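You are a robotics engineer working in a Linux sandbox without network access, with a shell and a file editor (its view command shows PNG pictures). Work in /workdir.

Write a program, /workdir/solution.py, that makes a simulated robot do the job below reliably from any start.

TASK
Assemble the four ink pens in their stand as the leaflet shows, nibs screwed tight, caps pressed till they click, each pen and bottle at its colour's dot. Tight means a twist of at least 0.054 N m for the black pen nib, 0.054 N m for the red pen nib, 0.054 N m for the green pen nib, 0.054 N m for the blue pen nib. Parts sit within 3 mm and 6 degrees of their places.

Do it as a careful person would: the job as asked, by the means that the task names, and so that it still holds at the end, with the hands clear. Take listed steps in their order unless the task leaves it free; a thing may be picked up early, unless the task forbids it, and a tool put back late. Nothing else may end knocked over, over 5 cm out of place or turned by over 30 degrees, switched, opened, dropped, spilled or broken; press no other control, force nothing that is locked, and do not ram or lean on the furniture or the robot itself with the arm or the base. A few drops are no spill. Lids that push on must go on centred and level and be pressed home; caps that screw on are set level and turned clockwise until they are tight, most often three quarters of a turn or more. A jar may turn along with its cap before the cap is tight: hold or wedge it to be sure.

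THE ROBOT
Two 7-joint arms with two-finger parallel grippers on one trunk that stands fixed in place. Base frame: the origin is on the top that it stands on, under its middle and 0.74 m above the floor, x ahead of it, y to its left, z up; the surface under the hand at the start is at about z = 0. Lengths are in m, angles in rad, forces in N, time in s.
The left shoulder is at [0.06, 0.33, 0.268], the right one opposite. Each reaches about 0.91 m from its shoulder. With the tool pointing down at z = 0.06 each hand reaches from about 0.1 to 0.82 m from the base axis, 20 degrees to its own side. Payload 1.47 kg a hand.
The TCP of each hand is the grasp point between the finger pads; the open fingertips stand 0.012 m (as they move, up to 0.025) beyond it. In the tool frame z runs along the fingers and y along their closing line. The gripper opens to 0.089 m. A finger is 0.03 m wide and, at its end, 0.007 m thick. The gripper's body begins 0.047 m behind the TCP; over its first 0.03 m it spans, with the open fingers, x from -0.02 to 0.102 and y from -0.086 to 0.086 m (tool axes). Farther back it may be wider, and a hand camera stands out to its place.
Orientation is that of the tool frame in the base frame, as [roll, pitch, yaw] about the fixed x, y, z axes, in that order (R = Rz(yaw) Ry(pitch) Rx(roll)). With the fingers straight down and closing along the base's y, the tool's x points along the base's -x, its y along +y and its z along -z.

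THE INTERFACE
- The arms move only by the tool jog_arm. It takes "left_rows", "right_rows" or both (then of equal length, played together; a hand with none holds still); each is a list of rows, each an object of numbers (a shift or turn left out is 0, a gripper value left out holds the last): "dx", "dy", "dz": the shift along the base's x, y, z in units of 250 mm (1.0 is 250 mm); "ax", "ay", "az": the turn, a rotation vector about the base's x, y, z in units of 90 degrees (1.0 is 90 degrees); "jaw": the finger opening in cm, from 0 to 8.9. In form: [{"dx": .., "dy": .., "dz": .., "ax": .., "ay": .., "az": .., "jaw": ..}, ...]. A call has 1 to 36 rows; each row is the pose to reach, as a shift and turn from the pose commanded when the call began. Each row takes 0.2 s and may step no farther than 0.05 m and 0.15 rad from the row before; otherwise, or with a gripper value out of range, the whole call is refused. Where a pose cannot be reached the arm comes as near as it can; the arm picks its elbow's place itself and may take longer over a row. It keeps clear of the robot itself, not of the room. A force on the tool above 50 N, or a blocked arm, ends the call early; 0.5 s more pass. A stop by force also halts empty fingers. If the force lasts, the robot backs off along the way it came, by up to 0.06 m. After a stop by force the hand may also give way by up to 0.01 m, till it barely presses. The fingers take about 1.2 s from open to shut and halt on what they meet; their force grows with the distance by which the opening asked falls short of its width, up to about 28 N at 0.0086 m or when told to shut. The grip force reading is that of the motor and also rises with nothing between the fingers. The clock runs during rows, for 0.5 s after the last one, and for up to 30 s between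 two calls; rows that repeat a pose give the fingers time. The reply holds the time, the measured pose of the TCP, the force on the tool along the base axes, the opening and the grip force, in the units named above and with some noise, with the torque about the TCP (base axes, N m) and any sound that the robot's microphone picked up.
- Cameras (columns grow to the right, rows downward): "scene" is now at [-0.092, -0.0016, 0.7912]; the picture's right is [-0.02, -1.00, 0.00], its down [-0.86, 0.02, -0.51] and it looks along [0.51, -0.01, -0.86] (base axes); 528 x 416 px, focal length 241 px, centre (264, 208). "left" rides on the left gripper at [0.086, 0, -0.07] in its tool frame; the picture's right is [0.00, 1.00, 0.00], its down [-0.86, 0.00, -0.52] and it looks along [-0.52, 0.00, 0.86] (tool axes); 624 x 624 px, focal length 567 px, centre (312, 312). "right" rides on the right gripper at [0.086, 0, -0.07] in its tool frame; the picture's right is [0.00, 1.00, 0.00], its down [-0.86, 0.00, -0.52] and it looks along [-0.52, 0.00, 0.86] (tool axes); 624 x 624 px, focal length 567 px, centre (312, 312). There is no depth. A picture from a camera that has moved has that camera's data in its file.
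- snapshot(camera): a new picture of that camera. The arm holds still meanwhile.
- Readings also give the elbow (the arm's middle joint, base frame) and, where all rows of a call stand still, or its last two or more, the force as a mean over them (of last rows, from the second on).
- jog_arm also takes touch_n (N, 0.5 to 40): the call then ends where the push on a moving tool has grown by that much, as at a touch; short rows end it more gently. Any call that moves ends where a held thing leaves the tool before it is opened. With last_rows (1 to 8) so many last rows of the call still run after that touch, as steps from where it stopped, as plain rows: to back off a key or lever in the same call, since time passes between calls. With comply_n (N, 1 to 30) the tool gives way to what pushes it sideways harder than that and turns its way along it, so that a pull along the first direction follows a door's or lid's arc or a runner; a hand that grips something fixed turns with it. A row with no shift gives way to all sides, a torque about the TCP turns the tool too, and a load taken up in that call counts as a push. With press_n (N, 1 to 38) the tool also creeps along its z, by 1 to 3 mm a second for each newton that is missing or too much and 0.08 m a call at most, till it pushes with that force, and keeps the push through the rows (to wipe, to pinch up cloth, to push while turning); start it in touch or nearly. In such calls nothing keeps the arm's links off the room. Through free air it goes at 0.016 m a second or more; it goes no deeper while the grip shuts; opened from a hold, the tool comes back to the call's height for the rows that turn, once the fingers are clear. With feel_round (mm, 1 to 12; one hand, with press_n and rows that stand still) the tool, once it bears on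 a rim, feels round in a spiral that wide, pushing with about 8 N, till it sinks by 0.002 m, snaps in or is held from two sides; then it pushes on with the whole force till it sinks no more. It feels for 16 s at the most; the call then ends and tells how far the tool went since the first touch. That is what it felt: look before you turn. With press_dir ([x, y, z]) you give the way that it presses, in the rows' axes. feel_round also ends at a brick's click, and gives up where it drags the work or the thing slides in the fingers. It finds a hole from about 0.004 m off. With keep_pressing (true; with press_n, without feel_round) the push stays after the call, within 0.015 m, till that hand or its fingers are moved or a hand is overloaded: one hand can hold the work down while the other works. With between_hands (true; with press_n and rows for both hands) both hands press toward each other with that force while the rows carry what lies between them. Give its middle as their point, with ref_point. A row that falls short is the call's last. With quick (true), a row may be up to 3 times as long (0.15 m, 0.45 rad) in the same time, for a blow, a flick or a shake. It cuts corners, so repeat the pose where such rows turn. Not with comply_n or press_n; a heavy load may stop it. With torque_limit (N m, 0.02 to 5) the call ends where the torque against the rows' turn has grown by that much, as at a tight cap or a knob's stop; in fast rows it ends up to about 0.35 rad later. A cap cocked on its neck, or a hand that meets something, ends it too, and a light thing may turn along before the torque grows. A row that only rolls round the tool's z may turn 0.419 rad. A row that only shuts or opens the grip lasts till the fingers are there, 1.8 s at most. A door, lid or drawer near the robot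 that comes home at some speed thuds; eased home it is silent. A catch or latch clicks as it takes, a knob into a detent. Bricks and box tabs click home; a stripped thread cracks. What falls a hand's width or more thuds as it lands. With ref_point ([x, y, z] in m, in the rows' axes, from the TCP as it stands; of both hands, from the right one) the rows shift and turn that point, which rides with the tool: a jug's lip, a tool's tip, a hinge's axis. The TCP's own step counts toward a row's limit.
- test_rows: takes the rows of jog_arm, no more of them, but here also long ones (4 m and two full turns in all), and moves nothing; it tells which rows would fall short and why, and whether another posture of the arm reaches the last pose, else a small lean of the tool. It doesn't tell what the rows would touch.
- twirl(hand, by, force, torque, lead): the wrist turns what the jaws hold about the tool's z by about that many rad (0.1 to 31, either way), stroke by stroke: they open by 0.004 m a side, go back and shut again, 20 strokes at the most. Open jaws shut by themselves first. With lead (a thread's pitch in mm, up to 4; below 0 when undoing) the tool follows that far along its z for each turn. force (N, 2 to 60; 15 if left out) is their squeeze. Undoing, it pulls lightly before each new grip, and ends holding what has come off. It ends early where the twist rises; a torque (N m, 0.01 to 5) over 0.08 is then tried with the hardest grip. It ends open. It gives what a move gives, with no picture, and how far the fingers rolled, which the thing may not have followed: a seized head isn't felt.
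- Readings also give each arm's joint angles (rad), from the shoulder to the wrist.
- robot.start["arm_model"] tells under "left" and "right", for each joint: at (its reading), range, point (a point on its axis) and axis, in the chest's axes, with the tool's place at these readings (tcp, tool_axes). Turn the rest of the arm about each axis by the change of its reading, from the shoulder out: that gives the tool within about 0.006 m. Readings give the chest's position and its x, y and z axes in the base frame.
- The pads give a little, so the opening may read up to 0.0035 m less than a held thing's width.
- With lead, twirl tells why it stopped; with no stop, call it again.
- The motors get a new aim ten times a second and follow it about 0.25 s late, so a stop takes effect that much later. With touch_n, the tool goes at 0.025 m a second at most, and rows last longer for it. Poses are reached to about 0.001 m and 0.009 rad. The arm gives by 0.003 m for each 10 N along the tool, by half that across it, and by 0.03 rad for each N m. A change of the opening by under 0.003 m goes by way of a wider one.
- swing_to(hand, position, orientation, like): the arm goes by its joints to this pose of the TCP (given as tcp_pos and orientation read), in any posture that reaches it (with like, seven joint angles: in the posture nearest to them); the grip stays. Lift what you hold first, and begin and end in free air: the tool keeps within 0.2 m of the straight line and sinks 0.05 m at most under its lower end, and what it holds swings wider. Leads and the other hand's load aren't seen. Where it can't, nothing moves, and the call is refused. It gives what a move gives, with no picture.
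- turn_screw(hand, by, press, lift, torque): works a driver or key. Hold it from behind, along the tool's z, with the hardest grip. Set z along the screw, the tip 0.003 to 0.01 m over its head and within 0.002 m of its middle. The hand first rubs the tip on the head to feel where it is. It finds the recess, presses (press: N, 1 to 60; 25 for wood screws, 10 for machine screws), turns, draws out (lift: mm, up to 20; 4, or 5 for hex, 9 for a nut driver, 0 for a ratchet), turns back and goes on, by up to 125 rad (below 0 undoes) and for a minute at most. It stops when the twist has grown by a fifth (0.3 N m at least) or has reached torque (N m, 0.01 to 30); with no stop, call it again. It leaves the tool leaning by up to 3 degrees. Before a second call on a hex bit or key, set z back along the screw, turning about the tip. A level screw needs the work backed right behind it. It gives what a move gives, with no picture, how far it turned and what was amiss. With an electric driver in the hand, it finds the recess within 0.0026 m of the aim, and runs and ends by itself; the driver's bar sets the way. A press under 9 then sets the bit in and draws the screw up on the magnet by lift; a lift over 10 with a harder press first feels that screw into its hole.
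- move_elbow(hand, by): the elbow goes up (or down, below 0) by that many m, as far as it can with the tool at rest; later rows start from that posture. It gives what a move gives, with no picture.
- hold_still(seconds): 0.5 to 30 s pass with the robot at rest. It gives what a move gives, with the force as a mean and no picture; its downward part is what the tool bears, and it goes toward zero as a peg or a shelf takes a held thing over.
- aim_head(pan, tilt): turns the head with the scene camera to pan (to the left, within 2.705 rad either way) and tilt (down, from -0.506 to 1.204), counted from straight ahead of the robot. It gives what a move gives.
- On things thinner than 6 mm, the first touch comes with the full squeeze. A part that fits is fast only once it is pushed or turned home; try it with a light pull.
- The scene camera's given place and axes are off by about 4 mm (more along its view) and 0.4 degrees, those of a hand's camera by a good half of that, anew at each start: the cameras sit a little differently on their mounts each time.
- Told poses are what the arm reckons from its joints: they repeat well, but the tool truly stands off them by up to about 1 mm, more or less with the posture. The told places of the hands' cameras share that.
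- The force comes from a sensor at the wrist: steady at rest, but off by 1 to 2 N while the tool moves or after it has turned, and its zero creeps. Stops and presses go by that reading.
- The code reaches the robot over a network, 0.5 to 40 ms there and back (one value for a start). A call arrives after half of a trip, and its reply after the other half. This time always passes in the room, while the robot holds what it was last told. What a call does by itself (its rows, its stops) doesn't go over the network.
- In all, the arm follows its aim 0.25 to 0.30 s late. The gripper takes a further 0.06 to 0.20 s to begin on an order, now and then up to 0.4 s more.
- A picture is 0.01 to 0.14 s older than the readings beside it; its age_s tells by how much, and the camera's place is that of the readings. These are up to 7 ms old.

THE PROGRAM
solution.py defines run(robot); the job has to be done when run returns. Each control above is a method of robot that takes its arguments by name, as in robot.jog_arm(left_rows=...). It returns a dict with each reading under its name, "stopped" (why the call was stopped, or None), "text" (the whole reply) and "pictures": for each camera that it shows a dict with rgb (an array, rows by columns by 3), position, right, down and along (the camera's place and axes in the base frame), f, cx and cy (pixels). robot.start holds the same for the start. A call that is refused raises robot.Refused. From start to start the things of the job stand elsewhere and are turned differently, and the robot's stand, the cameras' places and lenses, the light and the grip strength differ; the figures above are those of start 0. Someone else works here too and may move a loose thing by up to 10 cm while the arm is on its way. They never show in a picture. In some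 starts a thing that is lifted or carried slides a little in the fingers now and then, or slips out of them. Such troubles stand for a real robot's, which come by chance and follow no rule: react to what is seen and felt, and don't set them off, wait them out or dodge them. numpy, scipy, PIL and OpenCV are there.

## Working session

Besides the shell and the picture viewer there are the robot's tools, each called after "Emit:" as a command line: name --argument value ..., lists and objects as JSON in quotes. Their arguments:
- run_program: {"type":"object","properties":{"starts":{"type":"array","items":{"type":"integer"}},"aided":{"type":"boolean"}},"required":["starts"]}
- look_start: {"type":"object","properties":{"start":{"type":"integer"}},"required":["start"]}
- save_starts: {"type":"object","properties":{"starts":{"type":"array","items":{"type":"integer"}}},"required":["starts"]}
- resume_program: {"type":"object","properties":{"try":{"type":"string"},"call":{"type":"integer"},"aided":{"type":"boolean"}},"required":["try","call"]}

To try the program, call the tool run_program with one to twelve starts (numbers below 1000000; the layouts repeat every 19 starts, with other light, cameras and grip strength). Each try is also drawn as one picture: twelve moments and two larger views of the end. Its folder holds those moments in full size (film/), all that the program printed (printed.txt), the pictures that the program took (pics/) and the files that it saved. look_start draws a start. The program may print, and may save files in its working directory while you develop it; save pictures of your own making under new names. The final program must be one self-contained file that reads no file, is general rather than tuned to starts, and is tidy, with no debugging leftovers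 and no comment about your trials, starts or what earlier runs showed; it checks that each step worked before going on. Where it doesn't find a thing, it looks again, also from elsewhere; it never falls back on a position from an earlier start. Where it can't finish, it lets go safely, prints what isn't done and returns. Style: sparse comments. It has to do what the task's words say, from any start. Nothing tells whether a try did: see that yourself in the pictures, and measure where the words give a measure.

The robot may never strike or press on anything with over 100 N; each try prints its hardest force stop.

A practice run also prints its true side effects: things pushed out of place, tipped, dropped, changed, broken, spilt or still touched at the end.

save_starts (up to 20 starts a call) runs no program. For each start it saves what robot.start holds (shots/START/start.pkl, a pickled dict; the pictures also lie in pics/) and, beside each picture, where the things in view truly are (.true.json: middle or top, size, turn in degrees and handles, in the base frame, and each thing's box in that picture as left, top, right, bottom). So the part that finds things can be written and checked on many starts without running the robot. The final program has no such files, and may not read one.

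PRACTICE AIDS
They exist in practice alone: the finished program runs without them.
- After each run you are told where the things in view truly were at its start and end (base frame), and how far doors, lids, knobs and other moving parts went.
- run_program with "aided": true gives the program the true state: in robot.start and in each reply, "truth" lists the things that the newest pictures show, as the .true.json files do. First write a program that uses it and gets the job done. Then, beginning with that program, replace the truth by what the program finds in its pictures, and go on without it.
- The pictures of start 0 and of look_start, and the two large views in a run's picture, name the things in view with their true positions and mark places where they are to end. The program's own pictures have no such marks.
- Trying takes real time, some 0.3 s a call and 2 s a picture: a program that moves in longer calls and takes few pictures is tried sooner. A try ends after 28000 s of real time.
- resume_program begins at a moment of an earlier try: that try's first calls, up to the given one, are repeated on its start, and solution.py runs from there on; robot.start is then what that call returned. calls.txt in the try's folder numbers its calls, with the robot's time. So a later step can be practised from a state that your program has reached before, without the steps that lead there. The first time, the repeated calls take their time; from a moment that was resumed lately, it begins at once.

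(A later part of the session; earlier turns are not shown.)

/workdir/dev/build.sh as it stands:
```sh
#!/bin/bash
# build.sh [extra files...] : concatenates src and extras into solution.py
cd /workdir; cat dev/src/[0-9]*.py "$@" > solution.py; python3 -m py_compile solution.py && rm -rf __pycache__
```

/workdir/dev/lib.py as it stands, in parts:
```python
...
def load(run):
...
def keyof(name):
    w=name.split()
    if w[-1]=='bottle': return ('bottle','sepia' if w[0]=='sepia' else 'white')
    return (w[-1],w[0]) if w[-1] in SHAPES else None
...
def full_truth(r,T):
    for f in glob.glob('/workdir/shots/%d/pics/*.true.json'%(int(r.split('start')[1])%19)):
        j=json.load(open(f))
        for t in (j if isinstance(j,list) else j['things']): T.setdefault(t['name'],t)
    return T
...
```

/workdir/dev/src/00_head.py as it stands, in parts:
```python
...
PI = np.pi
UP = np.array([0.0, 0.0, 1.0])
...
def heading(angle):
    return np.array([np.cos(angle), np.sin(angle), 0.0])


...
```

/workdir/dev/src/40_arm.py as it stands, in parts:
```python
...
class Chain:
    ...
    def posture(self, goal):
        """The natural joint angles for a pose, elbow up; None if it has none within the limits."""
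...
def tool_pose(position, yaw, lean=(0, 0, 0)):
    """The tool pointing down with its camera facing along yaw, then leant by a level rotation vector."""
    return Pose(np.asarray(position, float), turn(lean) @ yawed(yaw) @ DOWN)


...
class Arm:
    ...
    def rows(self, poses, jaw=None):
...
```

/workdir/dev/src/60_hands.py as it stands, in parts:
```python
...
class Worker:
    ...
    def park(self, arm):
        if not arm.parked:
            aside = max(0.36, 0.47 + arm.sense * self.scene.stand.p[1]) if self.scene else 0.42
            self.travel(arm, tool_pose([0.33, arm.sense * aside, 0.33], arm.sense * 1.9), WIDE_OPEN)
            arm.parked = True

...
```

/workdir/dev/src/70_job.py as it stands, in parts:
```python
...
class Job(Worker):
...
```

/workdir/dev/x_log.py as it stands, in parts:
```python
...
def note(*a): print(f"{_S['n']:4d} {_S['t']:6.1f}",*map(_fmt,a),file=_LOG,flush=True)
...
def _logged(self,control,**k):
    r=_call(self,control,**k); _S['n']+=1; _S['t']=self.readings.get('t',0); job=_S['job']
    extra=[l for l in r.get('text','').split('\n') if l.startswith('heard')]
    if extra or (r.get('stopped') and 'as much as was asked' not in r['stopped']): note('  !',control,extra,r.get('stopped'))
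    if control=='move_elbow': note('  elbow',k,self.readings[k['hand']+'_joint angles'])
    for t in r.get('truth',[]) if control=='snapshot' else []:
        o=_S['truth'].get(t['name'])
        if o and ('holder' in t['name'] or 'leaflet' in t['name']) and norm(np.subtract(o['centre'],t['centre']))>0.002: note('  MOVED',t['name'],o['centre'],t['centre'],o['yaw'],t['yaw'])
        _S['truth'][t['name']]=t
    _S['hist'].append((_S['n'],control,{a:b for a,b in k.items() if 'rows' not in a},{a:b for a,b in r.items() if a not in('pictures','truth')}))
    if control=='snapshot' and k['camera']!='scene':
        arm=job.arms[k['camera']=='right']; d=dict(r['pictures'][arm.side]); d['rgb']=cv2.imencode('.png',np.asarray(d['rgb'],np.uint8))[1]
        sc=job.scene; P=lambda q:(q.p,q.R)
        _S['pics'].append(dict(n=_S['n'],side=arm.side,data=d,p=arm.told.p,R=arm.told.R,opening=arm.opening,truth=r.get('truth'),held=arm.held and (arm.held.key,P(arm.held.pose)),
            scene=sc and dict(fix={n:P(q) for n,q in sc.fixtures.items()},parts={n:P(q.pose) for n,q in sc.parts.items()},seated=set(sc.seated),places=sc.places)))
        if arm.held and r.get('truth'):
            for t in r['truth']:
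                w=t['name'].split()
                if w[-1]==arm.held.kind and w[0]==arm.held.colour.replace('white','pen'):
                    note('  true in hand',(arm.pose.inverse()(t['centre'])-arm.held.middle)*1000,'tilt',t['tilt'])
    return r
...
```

Emit:
run_program --starts '[2,3,4]' --aided true

```text
start 2: the program ran to its end; ended at 462 s after 220 calls; force stops 0; side effects: none; picture: runs/013_start2/film.png
truly, at the start (base frame, m): black pen barrel middle [0.318, 0.388, 0.048], turned -78.0 degrees; black ink cartridge middle [0.277, 0.326, 0.044], turned -78.0 degrees; red pen barrel middle [0.368, 0.398, 0.048], turned -78.0 degrees; red ink cartridge middle [0.226, 0.316, 0.044], turned -78.0 degrees; green pen barrel middle [0.216, 0.367, 0.048], turned -78.0 degrees; green ink cartridge middle [0.379, 0.347, 0.044], turned -78.0 degrees; blue pen barrel middle [0.267, 0.377, 0.048], turned -78.0 degrees; blue ink cartridge middle [0.328, 0.337, 0.044], turned -78.0 degrees; sepia ink bottle middle [0.397, -0.118, 0.032], turned -116.0 degrees; pen cleaner bottle middle [0.411, 0.191, 0.032], turned -2.0 degrees; black pen nib middle [0.467, -0.251, 0.021], turned 127.0 degrees; black pen cap middle [0.279, -0.387, 0.024], turned 98.0 degrees; red pen nib middle [0.321, -0.225, 0.021], turned 86.0 degrees; red pen cap middle [0.299, -0.321, 0.036], turned -90.0 degrees; green pen nib middle [0.299, -0.269, 0.033], turned -90.0 degrees; green pen cap middle [0.323, -0.379, 0.024], turned -138.0 degrees
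truly, at the end (base frame, m): black pen barrel middle [0.156, 0.04, 0.009], turned 28.0 degrees; black ink cartridge middle [0.172, 0.022, 0.004], turned -173.0 degrees; red pen barrel middle [0.228, -0.031, 0.009], turned -146.0 degrees; red ink cartridge middle [0.221, -0.098, 0.004], turned -172.0 degrees; green pen barrel middle [0.195, 0.104, 0.009], turned 92.0 degrees; green ink cartridge middle [0.119, 0.008, 0.013], turned 116.0 degrees; blue pen barrel middle [0.129, -0.105, 0.009], turned 178.0 degrees; blue ink cartridge middle [0.214, 0.017, 0.004], turned 127.0 degrees; sepia ink bottle middle [0.397, -0.118, 0.032], turned -116.0 degrees; pen cleaner bottle middle [0.411, 0.191, 0.032], turned -2.0 degrees; black pen cap middle [0.218, 0.041, 0.024], turned 173.0 degrees; red pen nib middle [0.231, 0.077, 0.008], turned -179.0 degrees; red pen cap middle [0.183, 0.005, 0.016], turned -47.0 degrees; green pen nib middle [0.176, 0.075, 0.007], turned 157.0 degrees; green pen cap middle [0.241, -0.007, 0.01], turned -159.0 degrees; blue pen nib middle [0.187, 0.046, 0.007], turned -78.0 degrees

start 3: the program ran to its end; ended at 480 s after 225 calls; force stops 0; side effects: none; picture: runs/013_start3/film.png
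truly, at the start (base frame, m): black pen barrel middle [0.339, 0.315, 0.048], turned -64.0 degrees; red pen barrel middle [0.386, 0.338, 0.048], turned -64.0 degrees; green pen barrel middle [0.246, 0.269, 0.048], turned -64.0 degrees; blue pen barrel middle [0.293, 0.292, 0.048], turned -64.0 degrees; sepia ink bottle middle [0.523, -0.337, 0.032], turned -32.0 degrees; pen cleaner bottle middle [0.466, 0.01, 0.032], turned 25.0 degrees; black pen nib middle [0.369, -0.299, 0.033], turned -35.0 degrees; black pen cap middle [0.192, -0.39, 0.024], turned -22.0 degrees; red pen nib middle [0.326, -0.311, 0.033], turned -93.0 degrees; red pen cap middle [0.318, -0.474, 0.024], turned -77.0 degrees; green pen cap middle [0.323, -0.363, 0.036], turned -93.0 degrees; blue pen cap middle [0.382, -0.467, 0.024], turned -73.0 degrees; leaflet middle [0.622, -0.052, 0.133], turned -90.0 degrees; nib holder middle [0.298, -0.336, 0.011], turned -93.0 degrees; barrel holder middle [0.327, 0.28, 0.013], turned -64.0 degrees
truly, at the end (base frame, m): black pen barrel middle [0.172, -0.087, 0.009], turned 155.0 degrees; black ink cartridge middle [0.193, -0.045, 0.004], turned -124.0 degrees; red pen barrel middle [0.236, -0.009, 0.009], turned -17.0 degrees; red ink cartridge middle [0.057, 0.113, 0.004], turned 125.0 degrees; green pen barrel middle [0.213, 0.096, 0.009], turned -8.0 degrees; green ink cartridge middle [0.231, 0.063, 0.004], turned 129.0 degrees; blue pen barrel middle [0.163, 0.039, 0.009], turned 177.0 degrees; blue ink cartridge middle [0.191, -0.094, 0.016], turned 44.0 degrees; sepia ink bottle middle [0.523, -0.337, 0.032], turned -32.0 degrees; pen cleaner bottle middle [0.466, 0.01, 0.032], turned 25.0 degrees; black pen nib middle [0.183, 0.068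, 0.008], turned 176.0 degrees; black pen cap middle [0.213, -0.071, 0.016], turned -74.0 degrees; red pen cap middle [0.181, -0.001, 0.01], turned -24.0 degrees; green pen cap middle [0.212, -0.007, 0.016], turned -11.0 degrees; blue pen nib middle [0.196, -0.016, 0.008], turned -7.0 degrees; blue pen cap middle [0.353, -0.464, 0.01], turned -97.0 degrees

start 4: the program ran to its end; ended at 368 s after 175 calls; force stops 0; side effects: none; picture: runs/013_start4/film.png
truly, at the start (base frame, m): black pen barrel middle [0.265, 0.253, 0.048], turned -119.0 degrees; red pen barrel middle [0.311, 0.228, 0.048], turned -119.0 degrees; green pen barrel middle [0.174, 0.303, 0.048], turned -119.0 degrees; blue pen barrel middle [0.22, 0.278, 0.048], turned -119.0 degrees; sepia ink bottle middle [0.294, -0.193, 0.032], turned -46.0 degrees; pen cleaner bottle middle [0.299, -0.031, 0.032], turned -94.0 degrees; black pen nib middle [0.37, -0.358, 0.021], turned -11.0 degrees; black pen cap middle [0.123, -0.483, 0.024], turned -179.0 degrees; red pen cap middle [0.199, -0.421, 0.036], turned -90.0 degrees; green pen cap middle [0.251, -0.467, 0.024], turned -74.0 degrees; blue pen cap middle [0.37, -0.452, 0.024], turned 63.0 degrees; leaflet middle [0.506, -0.109, 0.133], turned -97.0 degrees; nib holder middle [0.225, -0.395, 0.011], turned -90.0 degrees; barrel holder middle [0.23, 0.242, 0.013], turned -119.0 degrees
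truly, at the end (base frame, m): black pen barrel middle [0.083, -0.044, 0.009], turned 100.0 degrees; black ink cartridge middle [0.216, -0.035, 0.032], turned -177.0 degrees; red pen barrel middle [0.343, 0.069, 0.009], turned 168.0 degrees; red ink cartridge middle [0.149, 0.257, 0.044], turned -119.0 degrees; green pen barrel middle [0.174, 0.303, 0.048], turned -119.0 degrees; green ink cartridge middle [0.103, 0.019, 0.004], turned -164.0 degrees; blue pen barrel middle [0.192, -0.046, 0.037], turned -179.0 degrees; blue ink cartridge middle [0.118, 0.03, 0.004], turned -177.0 degrees; sepia ink bottle middle [0.294, -0.193, 0.032], turned -46.0 degrees; pen cleaner bottle middle [0.299, -0.031, 0.032], turned -94.0 degrees; black pen cap middle [0.139, -0.104, 0.01], turned 128.0 degrees; red pen nib middle [0.126, -0.071, 0.007], turned -42.0 degrees; red pen cap middle [0.268, -0.016, 0.01], turned -5.0 degrees; green pen cap middle [0.308, 0.029, 0.018], turned -98.0 degrees; blue pen cap middle [0.37, -0.452, 0.024], turned 63.0 degrees; barrel holder middle [0.23, 0.242, 0.013], turned -119.0 degrees
```

```bash
cd /workdir; cat runs/013_*/log.txt | grep DROP | sed -E 's/.*DROP \((...)[a-z]* [a-z]*\) ([0-9.]+) ([0-9.]+) \[[^]]*\]/\2 \3 \1/' | sort | python3 -c "
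import sys,re,math
last=None
for l in sys.stdin:
    w=re.findall(r'[a-z]+|-?[0-9.]+',l); k=w[0]+' '+w[1]
    if k!=last: print('\n'+k,end=': '); last=k
    print(w[2],round(math.hypot(float(w[3]),float(w[4]))) if len(w)>5 else '?', 't'+w[-1] if w[-1]!='90' else '',end='; ')
"; grep -h -E "TROUBLE|MOVED" runs/013_*/log.txt | cut -c1-150; grep -c spotted runs/013_*/log.txt; grep cal runs/013_*/log.txt
```

```text
0.035 0.020: bar 8 t0; bar 17 ; bar 26 ; cap 4 t98; cap 91 ; cap 27 t0; car 25 ; car 10 ; car 12 ; nib 48 ; 
0.035 0.040: bar 26 ; bar 14 t0; bar 107 ; car 74 ; car 75 t109; car 51 t81; nib 266 t0; nib 27 t109; 
0.110 0.020: bar 36 ; bar 40 ; cap 15 t74; cap 139 t113; cap 55 ; car 21 t0; car 60 t106; car 27 ; nib 56 t108; nib 74 ; 
0.110 0.040: bar 16 ; bar 155 ; bar 99 ; cap 71 ; cap 66 t106; cap 61 t97; car 118 ; car 46 ; nib 9 ; nib 83 t98; nib 99 ;  144  284.8 TROUBLE (nib black) the right arm has no clear way
 218  457.4 TROUBLE (cap blue) the right arm has no clear way
 223  475.4 TROUBLE (cap blue) the right arm has no clear way
  72  131.7 TROUBLE (barrel green) there is no room to grasp it
  94  177.5 TROUBLE (cartridge red) there is no room to grasp it
 124  243.5 TROUBLE (nib black) the right arm has no clear way
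 137  273.9 TROUBLE (nib green) there is no room to grasp it
 137  273.9 TROUBLE (nib blue) there is no room to grasp it
 175  367.8 TROUBLE (cap blue) there is no room to grasp it
runs/013_start2/log.txt:18
runs/013_start3/log.txt:18
runs/013_start4/log.txt:18
runs/013_start2/log.txt:  18   24.2 cal left [0.65 1.25 1.24] [-1.47 -0.45 -0.05] [304.34  20.87  28.45] 0.001 0.922 5
runs/013_start2/log.txt:  36   52.1 cal right [ 0.99 -0.28 -3.22] [-1.2   0.39 -0.45] [305.37  18.89  27.54] -0.001 0.995 5
runs/013_start3/log.txt:  19   26.0 cal left [0.15 0.21 0.45] [-0.32 -1.41  0.47] [305.39 -80.44  28.54] 0.003 1.000 5
runs/013_start3/log.txt:  37   54.6 cal right [-1.73  1.98  1.39] [-0.71  0.28 -0.76] [307.58 -79.    28.29] 0.000 0.983 5
runs/013_start4/log.txt:  18   27.3 cal left [ 0.49 -1.77 -3.92] [-2.24  2.49 -0.2 ] [205.66 -80.6   28.12] 0.001 0.995 5
runs/013_start4/log.txt:  37   55.8 cal right [-1.31 -1.42 -1.93] [ 2.64 -0.28 -0.39] [205.94 -78.82  27.82] -0.000 0.997 5
```

```bash
cd /workdir/dev && cat > t13.py <<'EOF'
from lib import *
for st in range(19):
    T=full_truth('start%d'%st,{})
    r=sorted((round(1000*min(np.hypot(t['centre'][0]-.06,abs(t['centre'][1])-.33),9)),n.split()[-1][:3]) for n,t in T.items() if keyof(n))
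    h=[(n[:3],np.round(np.array(t['centre'][:2])*100).astype(int).tolist()) for n,t in T.items() if not keyof(n)]
    print(st,len(r),r[:4],h)
EOF
python3 t13.py; python3 - <<'EOF'
import cv2,glob
f=sorted(glob.glob('/workdir/runs/013_start4/film/*'));print(f[:14])
a=cv2.imread(f[3]);b=cv2.imread(f[8]);import numpy as np
cv2.imwrite('/workdir/pics/v6.png',cv2.resize(np.hstack([a,b]),None,fx=1.5,fy=1.5,interpolation=cv2.INTER_CUBIC))
EOF
```

```text
0 16 [(158, 'car'), (173, 'bar'), (210, 'car'), (221, 'bar')] []
1 13 [(256, 'cap'), (270, 'bar'), (281, 'nib'), (305, 'cap')] [('lea', [58, -20]), ('nib', [32, -40]), ('bar', [39, 24])]
2 16 [(160, 'bar'), (167, 'car'), (212, 'bar'), (217, 'car')] []
3 12 [(145, 'cap'), (196, 'bar'), (236, 'bar'), (265, 'cap')] [('lea', [62, -5]), ('nib', [30, -34]), ('bar', [33, 28])]
4 11 [(117, 'bar'), (165, 'cap'), (166, 'cap'), (168, 'bar')] [('lea', [51, -11]), ('nib', [22, -40]), ('bar', [23, 24])]
5 16 [(178, 'bar'), (190, 'cap'), (197, 'nib'), (223, 'bar')] []
6 13 [(191, 'bar'), (222, 'car'), (238, 'bar'), (263, 'car')] [('lea', [57, -3]), ('nib', [24, -43]), ('bar', [31, 22])]
7 16 [(136, 'cap'), (237, 'car'), (252, 'cap'), (265, 'bar')] []
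8 12 [(117, 'nib'), (187, 'bar'), (212, 'cap'), (229, 'bar')] [('bar', [29, 38]), ('lea', [62, -1]), ('nib', [24, -27])]
9 13 [(177, 'bar'), (197, 'bar'), (227, 'car'), (229, 'bar')] [('lea', [62, -22]), ('nib', [32, -50])]
10 10 [(170, 'bar'), (219, 'bar'), (269, 'bar'), (273, 'cap')] [('lea', [60, -16]), ('bar', [30, 25]), ('nib', [31, -40])]
11 13 [(176, 'bar'), (196, 'bar'), (227, 'bar'), (264, 'bar')] [('nib', [32, -50]), ('lea', [57, -22]), ('bar', [22, 16])]
12 15 [(215, 'cap'), (227, 'bar'), (265, 'cap'), (278, 'bar')] [('bar', [36, 31])]
13 16 [(200, 'cap'), (230, 'nib'), (250, 'car'), (255, 'nib')] []
14 15 [(180, 'nib'), (216, 'nib'), (224, 'bar'), (234, 'bar')] [('lea', [62, -9])]
15 16 [(142, 'cap'), (172, 'bar'), (209, 'bar'), (214, 'car')] []
16 11 [(97, 'cap'), (134, 'bar'), (139, 'nib'), (185, 'bar')] [('lea', [56, 8]), ('bar', [26, 37]), ('nib', [28, -30])]
17 16 [(170, 'nib'), (192, 'cap'), (269, 'car'), (285, 'bar')] []
18 14 [(251, 'nib'), (292, 'nib'), (295, 'bar'), (295, 'bar')] [('lea', [58, -17]), ('bar', [23, 6])]
['/workdir/runs/013_start4/film/00_0s.png', '/workdir/runs/013_start4/film/01_19s.png', '/workdir/runs/013_start4/film/02_44s.png', '/workdir/runs/013_start4/film/03_61s.png', '/workdir/runs/013_start4/film/04_88s.png', '/workdir/runs/013_start4/film/05_111s.png', '/workdir/runs/013_start4/film/06_140s.png', '/workdir/runs/013_start4/film/07_169s.png', '/workdir/runs/013_start4/film/08_209s.png', '/workdir/runs/013_start4/film/09_248s.png', '/workdir/runs/013_start4/film/10_316s.png', '/workdir/runs/013_start4/film/11_368s.png']
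```

View /workdir/pics/v6.png

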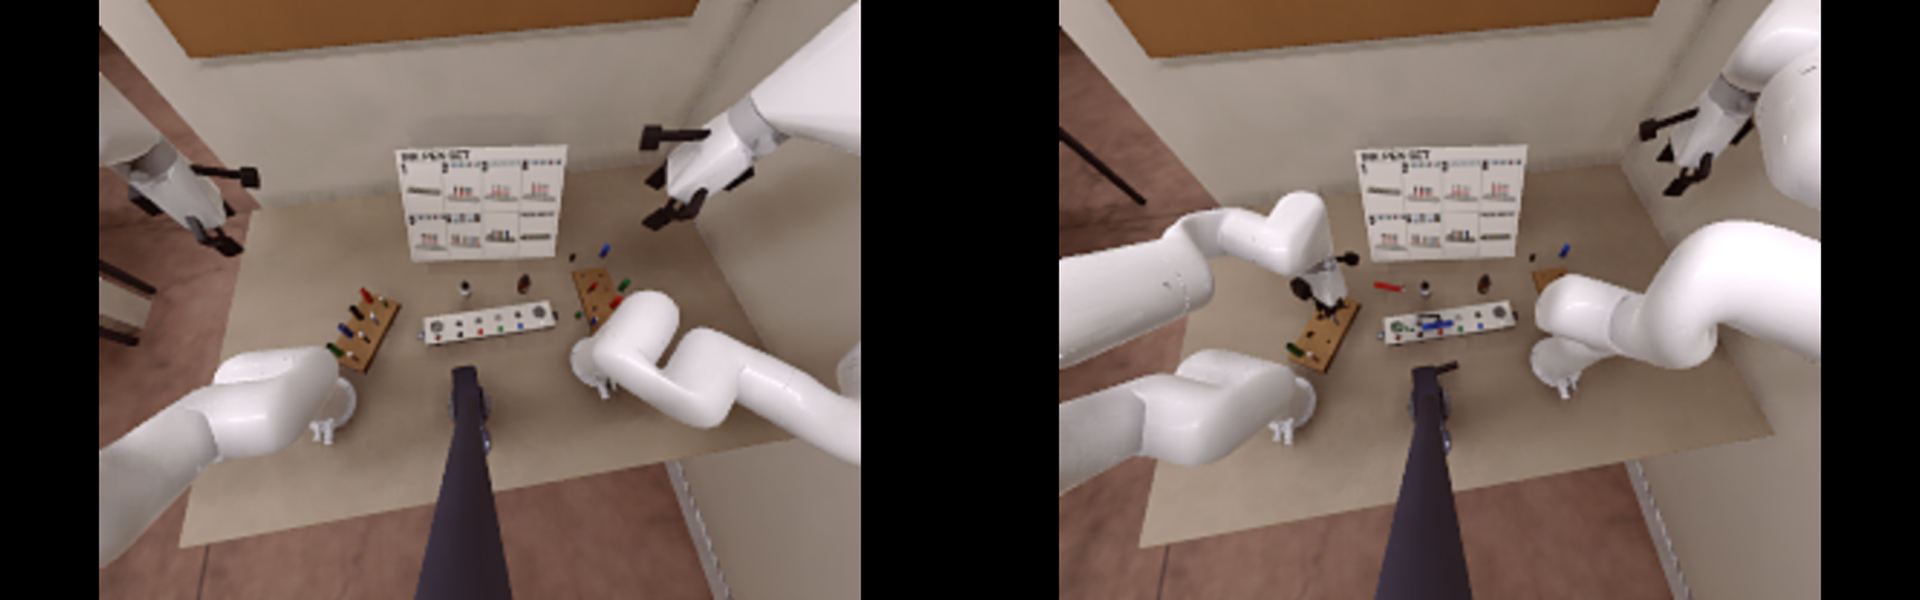

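```bash
cd /workdir
cat > dev/x_reach.py <<'EOF'

def _work(self):
    for arm in self.arms: self.park(arm)
    seen=set()
    def test(arm,poses):
        r=self.link.robot.test_rows(**arm.rows(poses,0.028)); t=r['text']
        import re
        k=re.sub(r'[-0-9.]+','#',t)
        if k not in seen and len(seen)<7: seen.add(k); note('TEXT',t[:600],{a:b for a,b in r.items() if a not in('text','pictures','truth')} if len(seen)<3 else '')
        return t
    out={}
    for arm,base in ((self.arms[0],0),(self.arms[1],1),(self.arms[1],0)):
        sh=self.arms[base].chain.shoulder*[1,1,0]
        for az in (0.0,):
          for cam in (1,-1,0):
            for z in (0.035,0.09,0.16):
              for tilt in (0,0.3,0.6,0.9,1.2):
                for r in (0.08,0.1,0.12,0.15,0.18):
                    yaw=az+ (PI if cam==1 else arm.sense*0.5 if cam==-1 else arm.sense*PI/2)
                    lean=np.cross(UP,heading(az))*tilt
                    far=tool_pose(sh+heading(az)*0.3+UP*0.2,yaw,lean); g=tool_pose(sh+heading(az)*r+UP*z,yaw,lean)
                    if arm is self.arms[1] and base==0 and (tilt>0.3): continue
                    out[arm.side,base,cam,z,tilt,r]=(test(arm,[far,g]),arm.chain.posture(g))
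    pickle.dump(out,open('reach.pkl','wb'))
Job.work=_work
EOF
dev/build.sh dev/x_log.py dev/x_reach.py
```

```text
(no output)
```

Emit:
run_program --starts '[16]' --aided true

```text
start 16: the program ran to its end; ended at 13 s after 544 calls; force stops 0; side effects: none; picture: runs/014_start16/film.png
truly, at the start (base frame, m): black pen barrel middle [0.285, 0.405, 0.048], turned -78.0 degrees; red pen barrel middle [0.336, 0.415, 0.048], turned -78.0 degrees; green pen barrel middle [0.183, 0.383, 0.048], turned -78.0 degrees; blue pen barrel middle [0.234, 0.394, 0.048], turned -78.0 degrees; sepia ink bottle middle [0.35, -0.097, 0.032], turned -144.0 degrees; pen cleaner bottle middle [0.333, 0.152, 0.032], turned -96.0 degrees; black pen cap middle [0.157, -0.321, 0.024], turned -97.0 degrees; red pen cap middle [0.282, -0.358, 0.024], turned 166.0 degrees; green pen cap middle [0.301, -0.321, 0.036], turned -90.0 degrees; blue pen nib middle [0.195, -0.299, 0.033], turned -93.0 degrees; blue pen cap middle [0.391, -0.397, 0.024], turned -71.0 degrees; leaflet middle [0.557, 0.079, 0.133], turned -102.0 degrees; barrel holder middle [0.265, 0.374, 0.013], turned -78.0 degrees; nib holder middle [0.275, -0.295, 0.011], turned -90.0 degrees
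truly, at the end (base frame, m): black pen barrel middle [0.285, 0.405, 0.048], turned -78.0 degrees; red pen barrel middle [0.336, 0.415, 0.048], turned -78.0 degrees; blue pen barrel middle [0.234, 0.394, 0.048], turned -78.0 degrees; sepia ink bottle middle [0.35, -0.097, 0.032], turned -144.0 degrees; pen cleaner bottle middle [0.333, 0.152, 0.032], turned -96.0 degrees; black pen cap middle [0.157, -0.321, 0.024], turned -97.0 degrees; red pen cap middle [0.282, -0.358, 0.024], turned 166.0 degrees; green pen cap middle [0.301, -0.321, 0.036], turned -90.0 degrees; blue pen nib middle [0.195, -0.299, 0.033], turned -93.0 degrees; blue pen cap middle [0.391, -0.397, 0.024], turned -71.0 degrees; barrel holder middle [0.265, 0.374, 0.013], turned -78.0 degrees; nib holder middle [0.275, -0.295, 0.011], turned -90.0 degrees
```

```bash
cd /workdir; cut -c1-900 runs/014_start16/log.txt
```

```text
   2    5.3   elbow {'hand': 'left', 'by': 0.05563982924187438} [0.012, -0.691, -0.227, 2.327, -0.148, 1.491, -1.396]
   4   10.4   elbow {'hand': 'right', 'by': 0.04337207709654617} [-0.757, -0.702, 0.297, 2.32, 0.19, 1.508, -1.782]
   4   10.4 TEXT left hand would fall short: row 2 (row 2: joint 2, 4 at its end (1 is at the shoulder); short by 0.087 m and 0.0 rad; no clear posture reaches the last pose from here) {'stopped': None, 'left hand would fall short': 'row 2 (row 2: joint 2, 4 at its end (1 is at the shoulder); short by 0.087 m and 0.0 rad; no clear posture reaches the last pose from here)'}
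   4   10.4 TEXT left hand would fall short: row 2 (row 2: joint 2, 4 at its end (1 is at the shoulder); short by 0.071 m and 0.0 rad; no clear posture reaches the last pose from here; it does with the tool turned by [-0.367, 0.367, 0.0] rad about the base axes) {'stopped': None, 'left hand would fall short': 'row 2 (row 2: joint 2, 4 at its end (1 is at the shoulder); short by 0.071 m and 0.0 rad; no clear posture reaches the last pose from here; it does with the tool turned by [-0.367, 0.367, 0.0] rad about the base axes)'}
   4   10.4 TEXT left hand would fall short: row 2 (row 2: joint 4 at its end (1 is at the shoulder); short by 0.056 m and 0.0 rad; no clear posture reaches the last pose from here; it does with the tool turned by [-0.192, 0.192, 0.0] rad about the base axes) 
   4   10.4 TEXT left hand would fall short: row 2 (row 2: joint 2, 4 at its end (1 is at the shoulder); short by 0.025 m and 0.0 rad; another posture of the arm reaches the last pose) 
   4   10.4 TEXT every row is in reach 
   4   10.4 TEXT left hand would fall short: row 2 (row 2: the arm would meet the robot's body; short by 0.027 m and 0.0 rad; no clear posture reaches the last pose from here) 
   4   10.4 TEXT left hand would fall short: row 2 (row 2: the arm would meet the robot's body; short by 0.006 m and 0.0 rad; no clear posture reaches the last pose from here; it does with the tool turned by [0.0, 0.524, 0.0] rad about the base axes) 
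   4   10.4 END done None real 254.896 cpu 2.324
```

```bash
cd /workdir && python3 - <<'EOF'
import pickle,re
o=pickle.load(open('runs/014_start16/reach.pkl','rb'))
def code(v):
    t,j=v
    if 'every' in t: c='..  '
    else:
        m=re.findall(r'short by ([0-9.]+)',t)[-1]
        c=('1' if 'row 1' in t else 'B' if 'body' in t else 'J' if 'at its end' in t else 'O' if 'other' in t.split(';')[0] else '?')+'%02d'%min(99,round(float(m)*1000))+('a' if 'another posture' in t else ' ')
    return c+('+' if j is not None else '-')
for side,base in (('left',0),('right',1),('right',0)):
  for cam in (1,-1,0):
    print(side,base,'cam',cam,'   z=.035 | .09 | .16 ; r=.08 .1 .12 .15 .18')
    for tilt in (0,0.3,0.6,0.9,1.2):
        if (side,base,cam,0.035,tilt,0.1) in o: print(tilt*1.0,' | '.join(' '.join(code(o[side,base,cam,z,tilt,r]) for r in (0.08,0.1,0.12,0.15,0.18)) for z in (0.035,0.09,0.16)))
print(set(re.sub(r'[-0-9.]+','#',v[0].split('(row')[-1].split(';')[0]) for v in o.values()))
EOF
```

```text
left 0 cam 1    z=.035 | .09 | .16 ; r=.08 .1 .12 .15 .18
0.0 J87 - J71 - J56 - J25a- ..  - | J54 - J38 - J22a- ..  - ..  - | B45 - B26 - B04 - ..  + ..  +
0.3 B27 - ..  - ..  - ..  + ..  + | B20 - ..  - ..  - ..  + ..  + | B18 + ..  + ..  + ..  + ..  +
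0.6 B09 + ..  + ..  + ..  + ..  + | B06 + ..  + ..  + ..  + ..  + | ..  + ..  + ..  + ..  + ..  +
0.9 B09 + ..  + ..  + ..  + ..  + | ..  + ..  + ..  + ..  + ..  + | ..  + ..  + ..  + ..  + ..  +
1.2 B06 + ..  + ..  + ..  + ..  + | ..  + ..  + ..  + ..  + ..  + | ..  + ..  + ..  + ..  + ..  +
left 0 cam -1    z=.035 | .09 | .16 ; r=.08 .1 .12 .15 .18
0.0 J93 - J70 - J55 - J29 - ..  - | B82 - B63 - B46 - B07 - ..  - | B74 - B54 - B33 - ..  + ..  +
0.3 B57 - B34 - B09 - ..  + ..  + | B51 - B30 - ..  - ..  + ..  + | B42 + B23 + ..  + ..  + ..  +
0.6 B40 + B16 + ..  + ..  + ..  + | B25 + ..  + ..  + ..  + ..  + | B11 + ..  + ..  + ..  + ..  +
0.9 B34 + B09 + ..  + ..  + ..  + | B20 + ..  + ..  + ..  + ..  + | ..  + ..  + ..  + ..  + ..  +
1.2 B26 + ..  + ..  + ..  + ..  + | B11 + ..  + ..  + ..  + ..  + | ..  + ..  + ..  + ..  + ..  +
left 0 cam 0    z=.035 | .09 | .16 ; r=.08 .1 .12 .15 .18
0.0 B99 - B78 - J55 - J29 - ..  - | B86 - B64 - B40 - B12 - ..  - | B74 - B51 - B29 - ..  + ..  +
0.3 B73 - B54 - B31 - ..  + ..  + | B58 - B37 - B15 - ..  + ..  + | B56 + B34 + B13 + ..  + ..  +
0.6 B64 + B43 + B21 + ..  + ..  + | B49 + B27 + B05 + ..  + ..  + | B42 + B22 + ..  + ..  + ..  +
0.9 B49 + B34 + B08 + ..  + ..  + | B38 + B17 + ..  + ..  + ..  + | B32 + B11 + ..  + ..  + ..  +
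1.2 B33 + B19 + ..  + ..  + ..  + | B26 + B04 + ..  + ..  + ..  + | B20 + ..  + ..  + ..  + ..  +
right 1 cam 1    z=.035 | .09 | .16 ; r=.08 .1 .12 .15 .18
0.0 J87 - J70 - J56 - J29a- B08a- | J53 - J38 - J22a- ..  - ..  - | B45 - B31 - B23 - ..  + ..  +
0.3 B27 - ..  - ..  - ..  + ..  + | B23 - ..  - ..  - ..  + ..  + | B20 + ..  + ..  + ..  + ..  +
0.6 B09 + ..  + ..  + ..  + ..  + | B06 + ..  + ..  + ..  + ..  + | ..  + ..  + ..  + ..  + ..  +
0.9 B09 + ..  + ..  + ..  + ..  + | ..  + ..  + ..  + ..  + ..  + | ..  + ..  + ..  + ..  + ..  +
1.2 B06 + ..  + ..  + ..  + ..  + | ..  + ..  + ..  + ..  + ..  + | ..  + ..  + ..  + ..  + ..  +
right 1 cam -1    z=.035 | .09 | .16 ; r=.08 .1 .12 .15 .18
0.0 J93 - J71 - J55 - J24 - ..  - | B80 - J66 - J52 - B07 - ..  - | B73 - B51 - B30 - ..  + ..  +
0.3 B59 - B35 - B09 - ..  + ..  + | B57 - B24 - ..  - ..  + ..  + | B41 + B21 + ..  + ..  + ..  +
0.6 B40 + B15 + ..  + ..  + ..  + | B25 + ..  + ..  + ..  + ..  + | B11 + ..  + ..  + ..  + ..  +
0.9 B34 + B09 + ..  + ..  + ..  + | B20 + ..  + ..  + ..  + ..  + | ..  + ..  + ..  + ..  + ..  +
1.2 B24 + ..  + ..  + ..  + ..  + | B11 + ..  + ..  + ..  + ..  + | ..  + ..  + ..  + ..  + ..  +
right 1 cam 0    z=.035 | .09 | .16 ; r=.08 .1 .12 .15 .18
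0.0 B99 - B78 - J55 - J24 - ..  - | B85 - B66 - B51 - B12 - ..  - | B71 - B48 - B25 - ..  + ..  +
0.3 B73 - B54 - B31 - ..  + ..  + | B57 - B36 - B15 - ..  + ..  + | B56 + B37 + B16 + ..  + ..  +
0.6 B64 + B43 + B21 + ..  + ..  + | B49 + B27 + B05 + ..  + ..  + | B39 + B19 + ..  + ..  + ..  +
0.9 B49 + B34 + B08 + ..  + ..  + | B38 + B17 + ..  + ..  + ..  + | B28 + B08 + ..  + ..  + ..  +
1.2 B33 + B19 + ..  + ..  + ..  + | B26 + ..  + ..  + ..  + ..  + | B15 + ..  + ..  + ..  + ..  +
right 0 cam 1    z=.035 | .09 | .16 ; r=.08 .1 .12 .15 .18
0.0 160 + 160 + 160 + 160a+ 160a+ | 160 + 160 + 160 + 160a+ 160a+ | 160 + 160 + 160 + 160a+ 160a+
0.3 175 + 175 + 175a+ 175a+ 175a+ | 175 + 175a+ 175a+ 175a+ 175a+ | 175 + 175a+ 175a+ 175a+ 175 +
right 0 cam -1    z=.035 | .09 | .16 ; r=.08 .1 .12 .15 .18
0.0 160 + 160 + 160 + 160 + 160a+ | 160 + 160 + 160 + 160 + 160a+ | 160 + 160 + 160 + 160 + 160a+
0.3 165 + 165 + 165 + 165a+ 165a+ | 165 + 165 + 165 + 165a+ 165a+ | 165 + 165 + 165 + 165a+ 165 +
right 0 cam 0    z=.035 | .09 | .16 ; r=.08 .1 .12 .15 .18
0.0 160 + 160 + 160 + 160 + 160a+ | 160 + 160 + 160 + 160 + 160a+ | 160 + 160 + 160 + 160a+ 160a+
0.3 169 + 169 + 169 + 169a+ 169a+ | 169 + 169 + 169 + 169a+ 169a+ | 169 + 169 + 169 + 169a+ 169 +
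{" #: the arm would meet the robot's body", 'every row is in reach', ' #: the arm would meet the other arm', ' #: the arm is stretched', ' #: joint #, # at its end (# is at the shoulder)', ' #: joint # at its end (# is at the shoulder)'}
```

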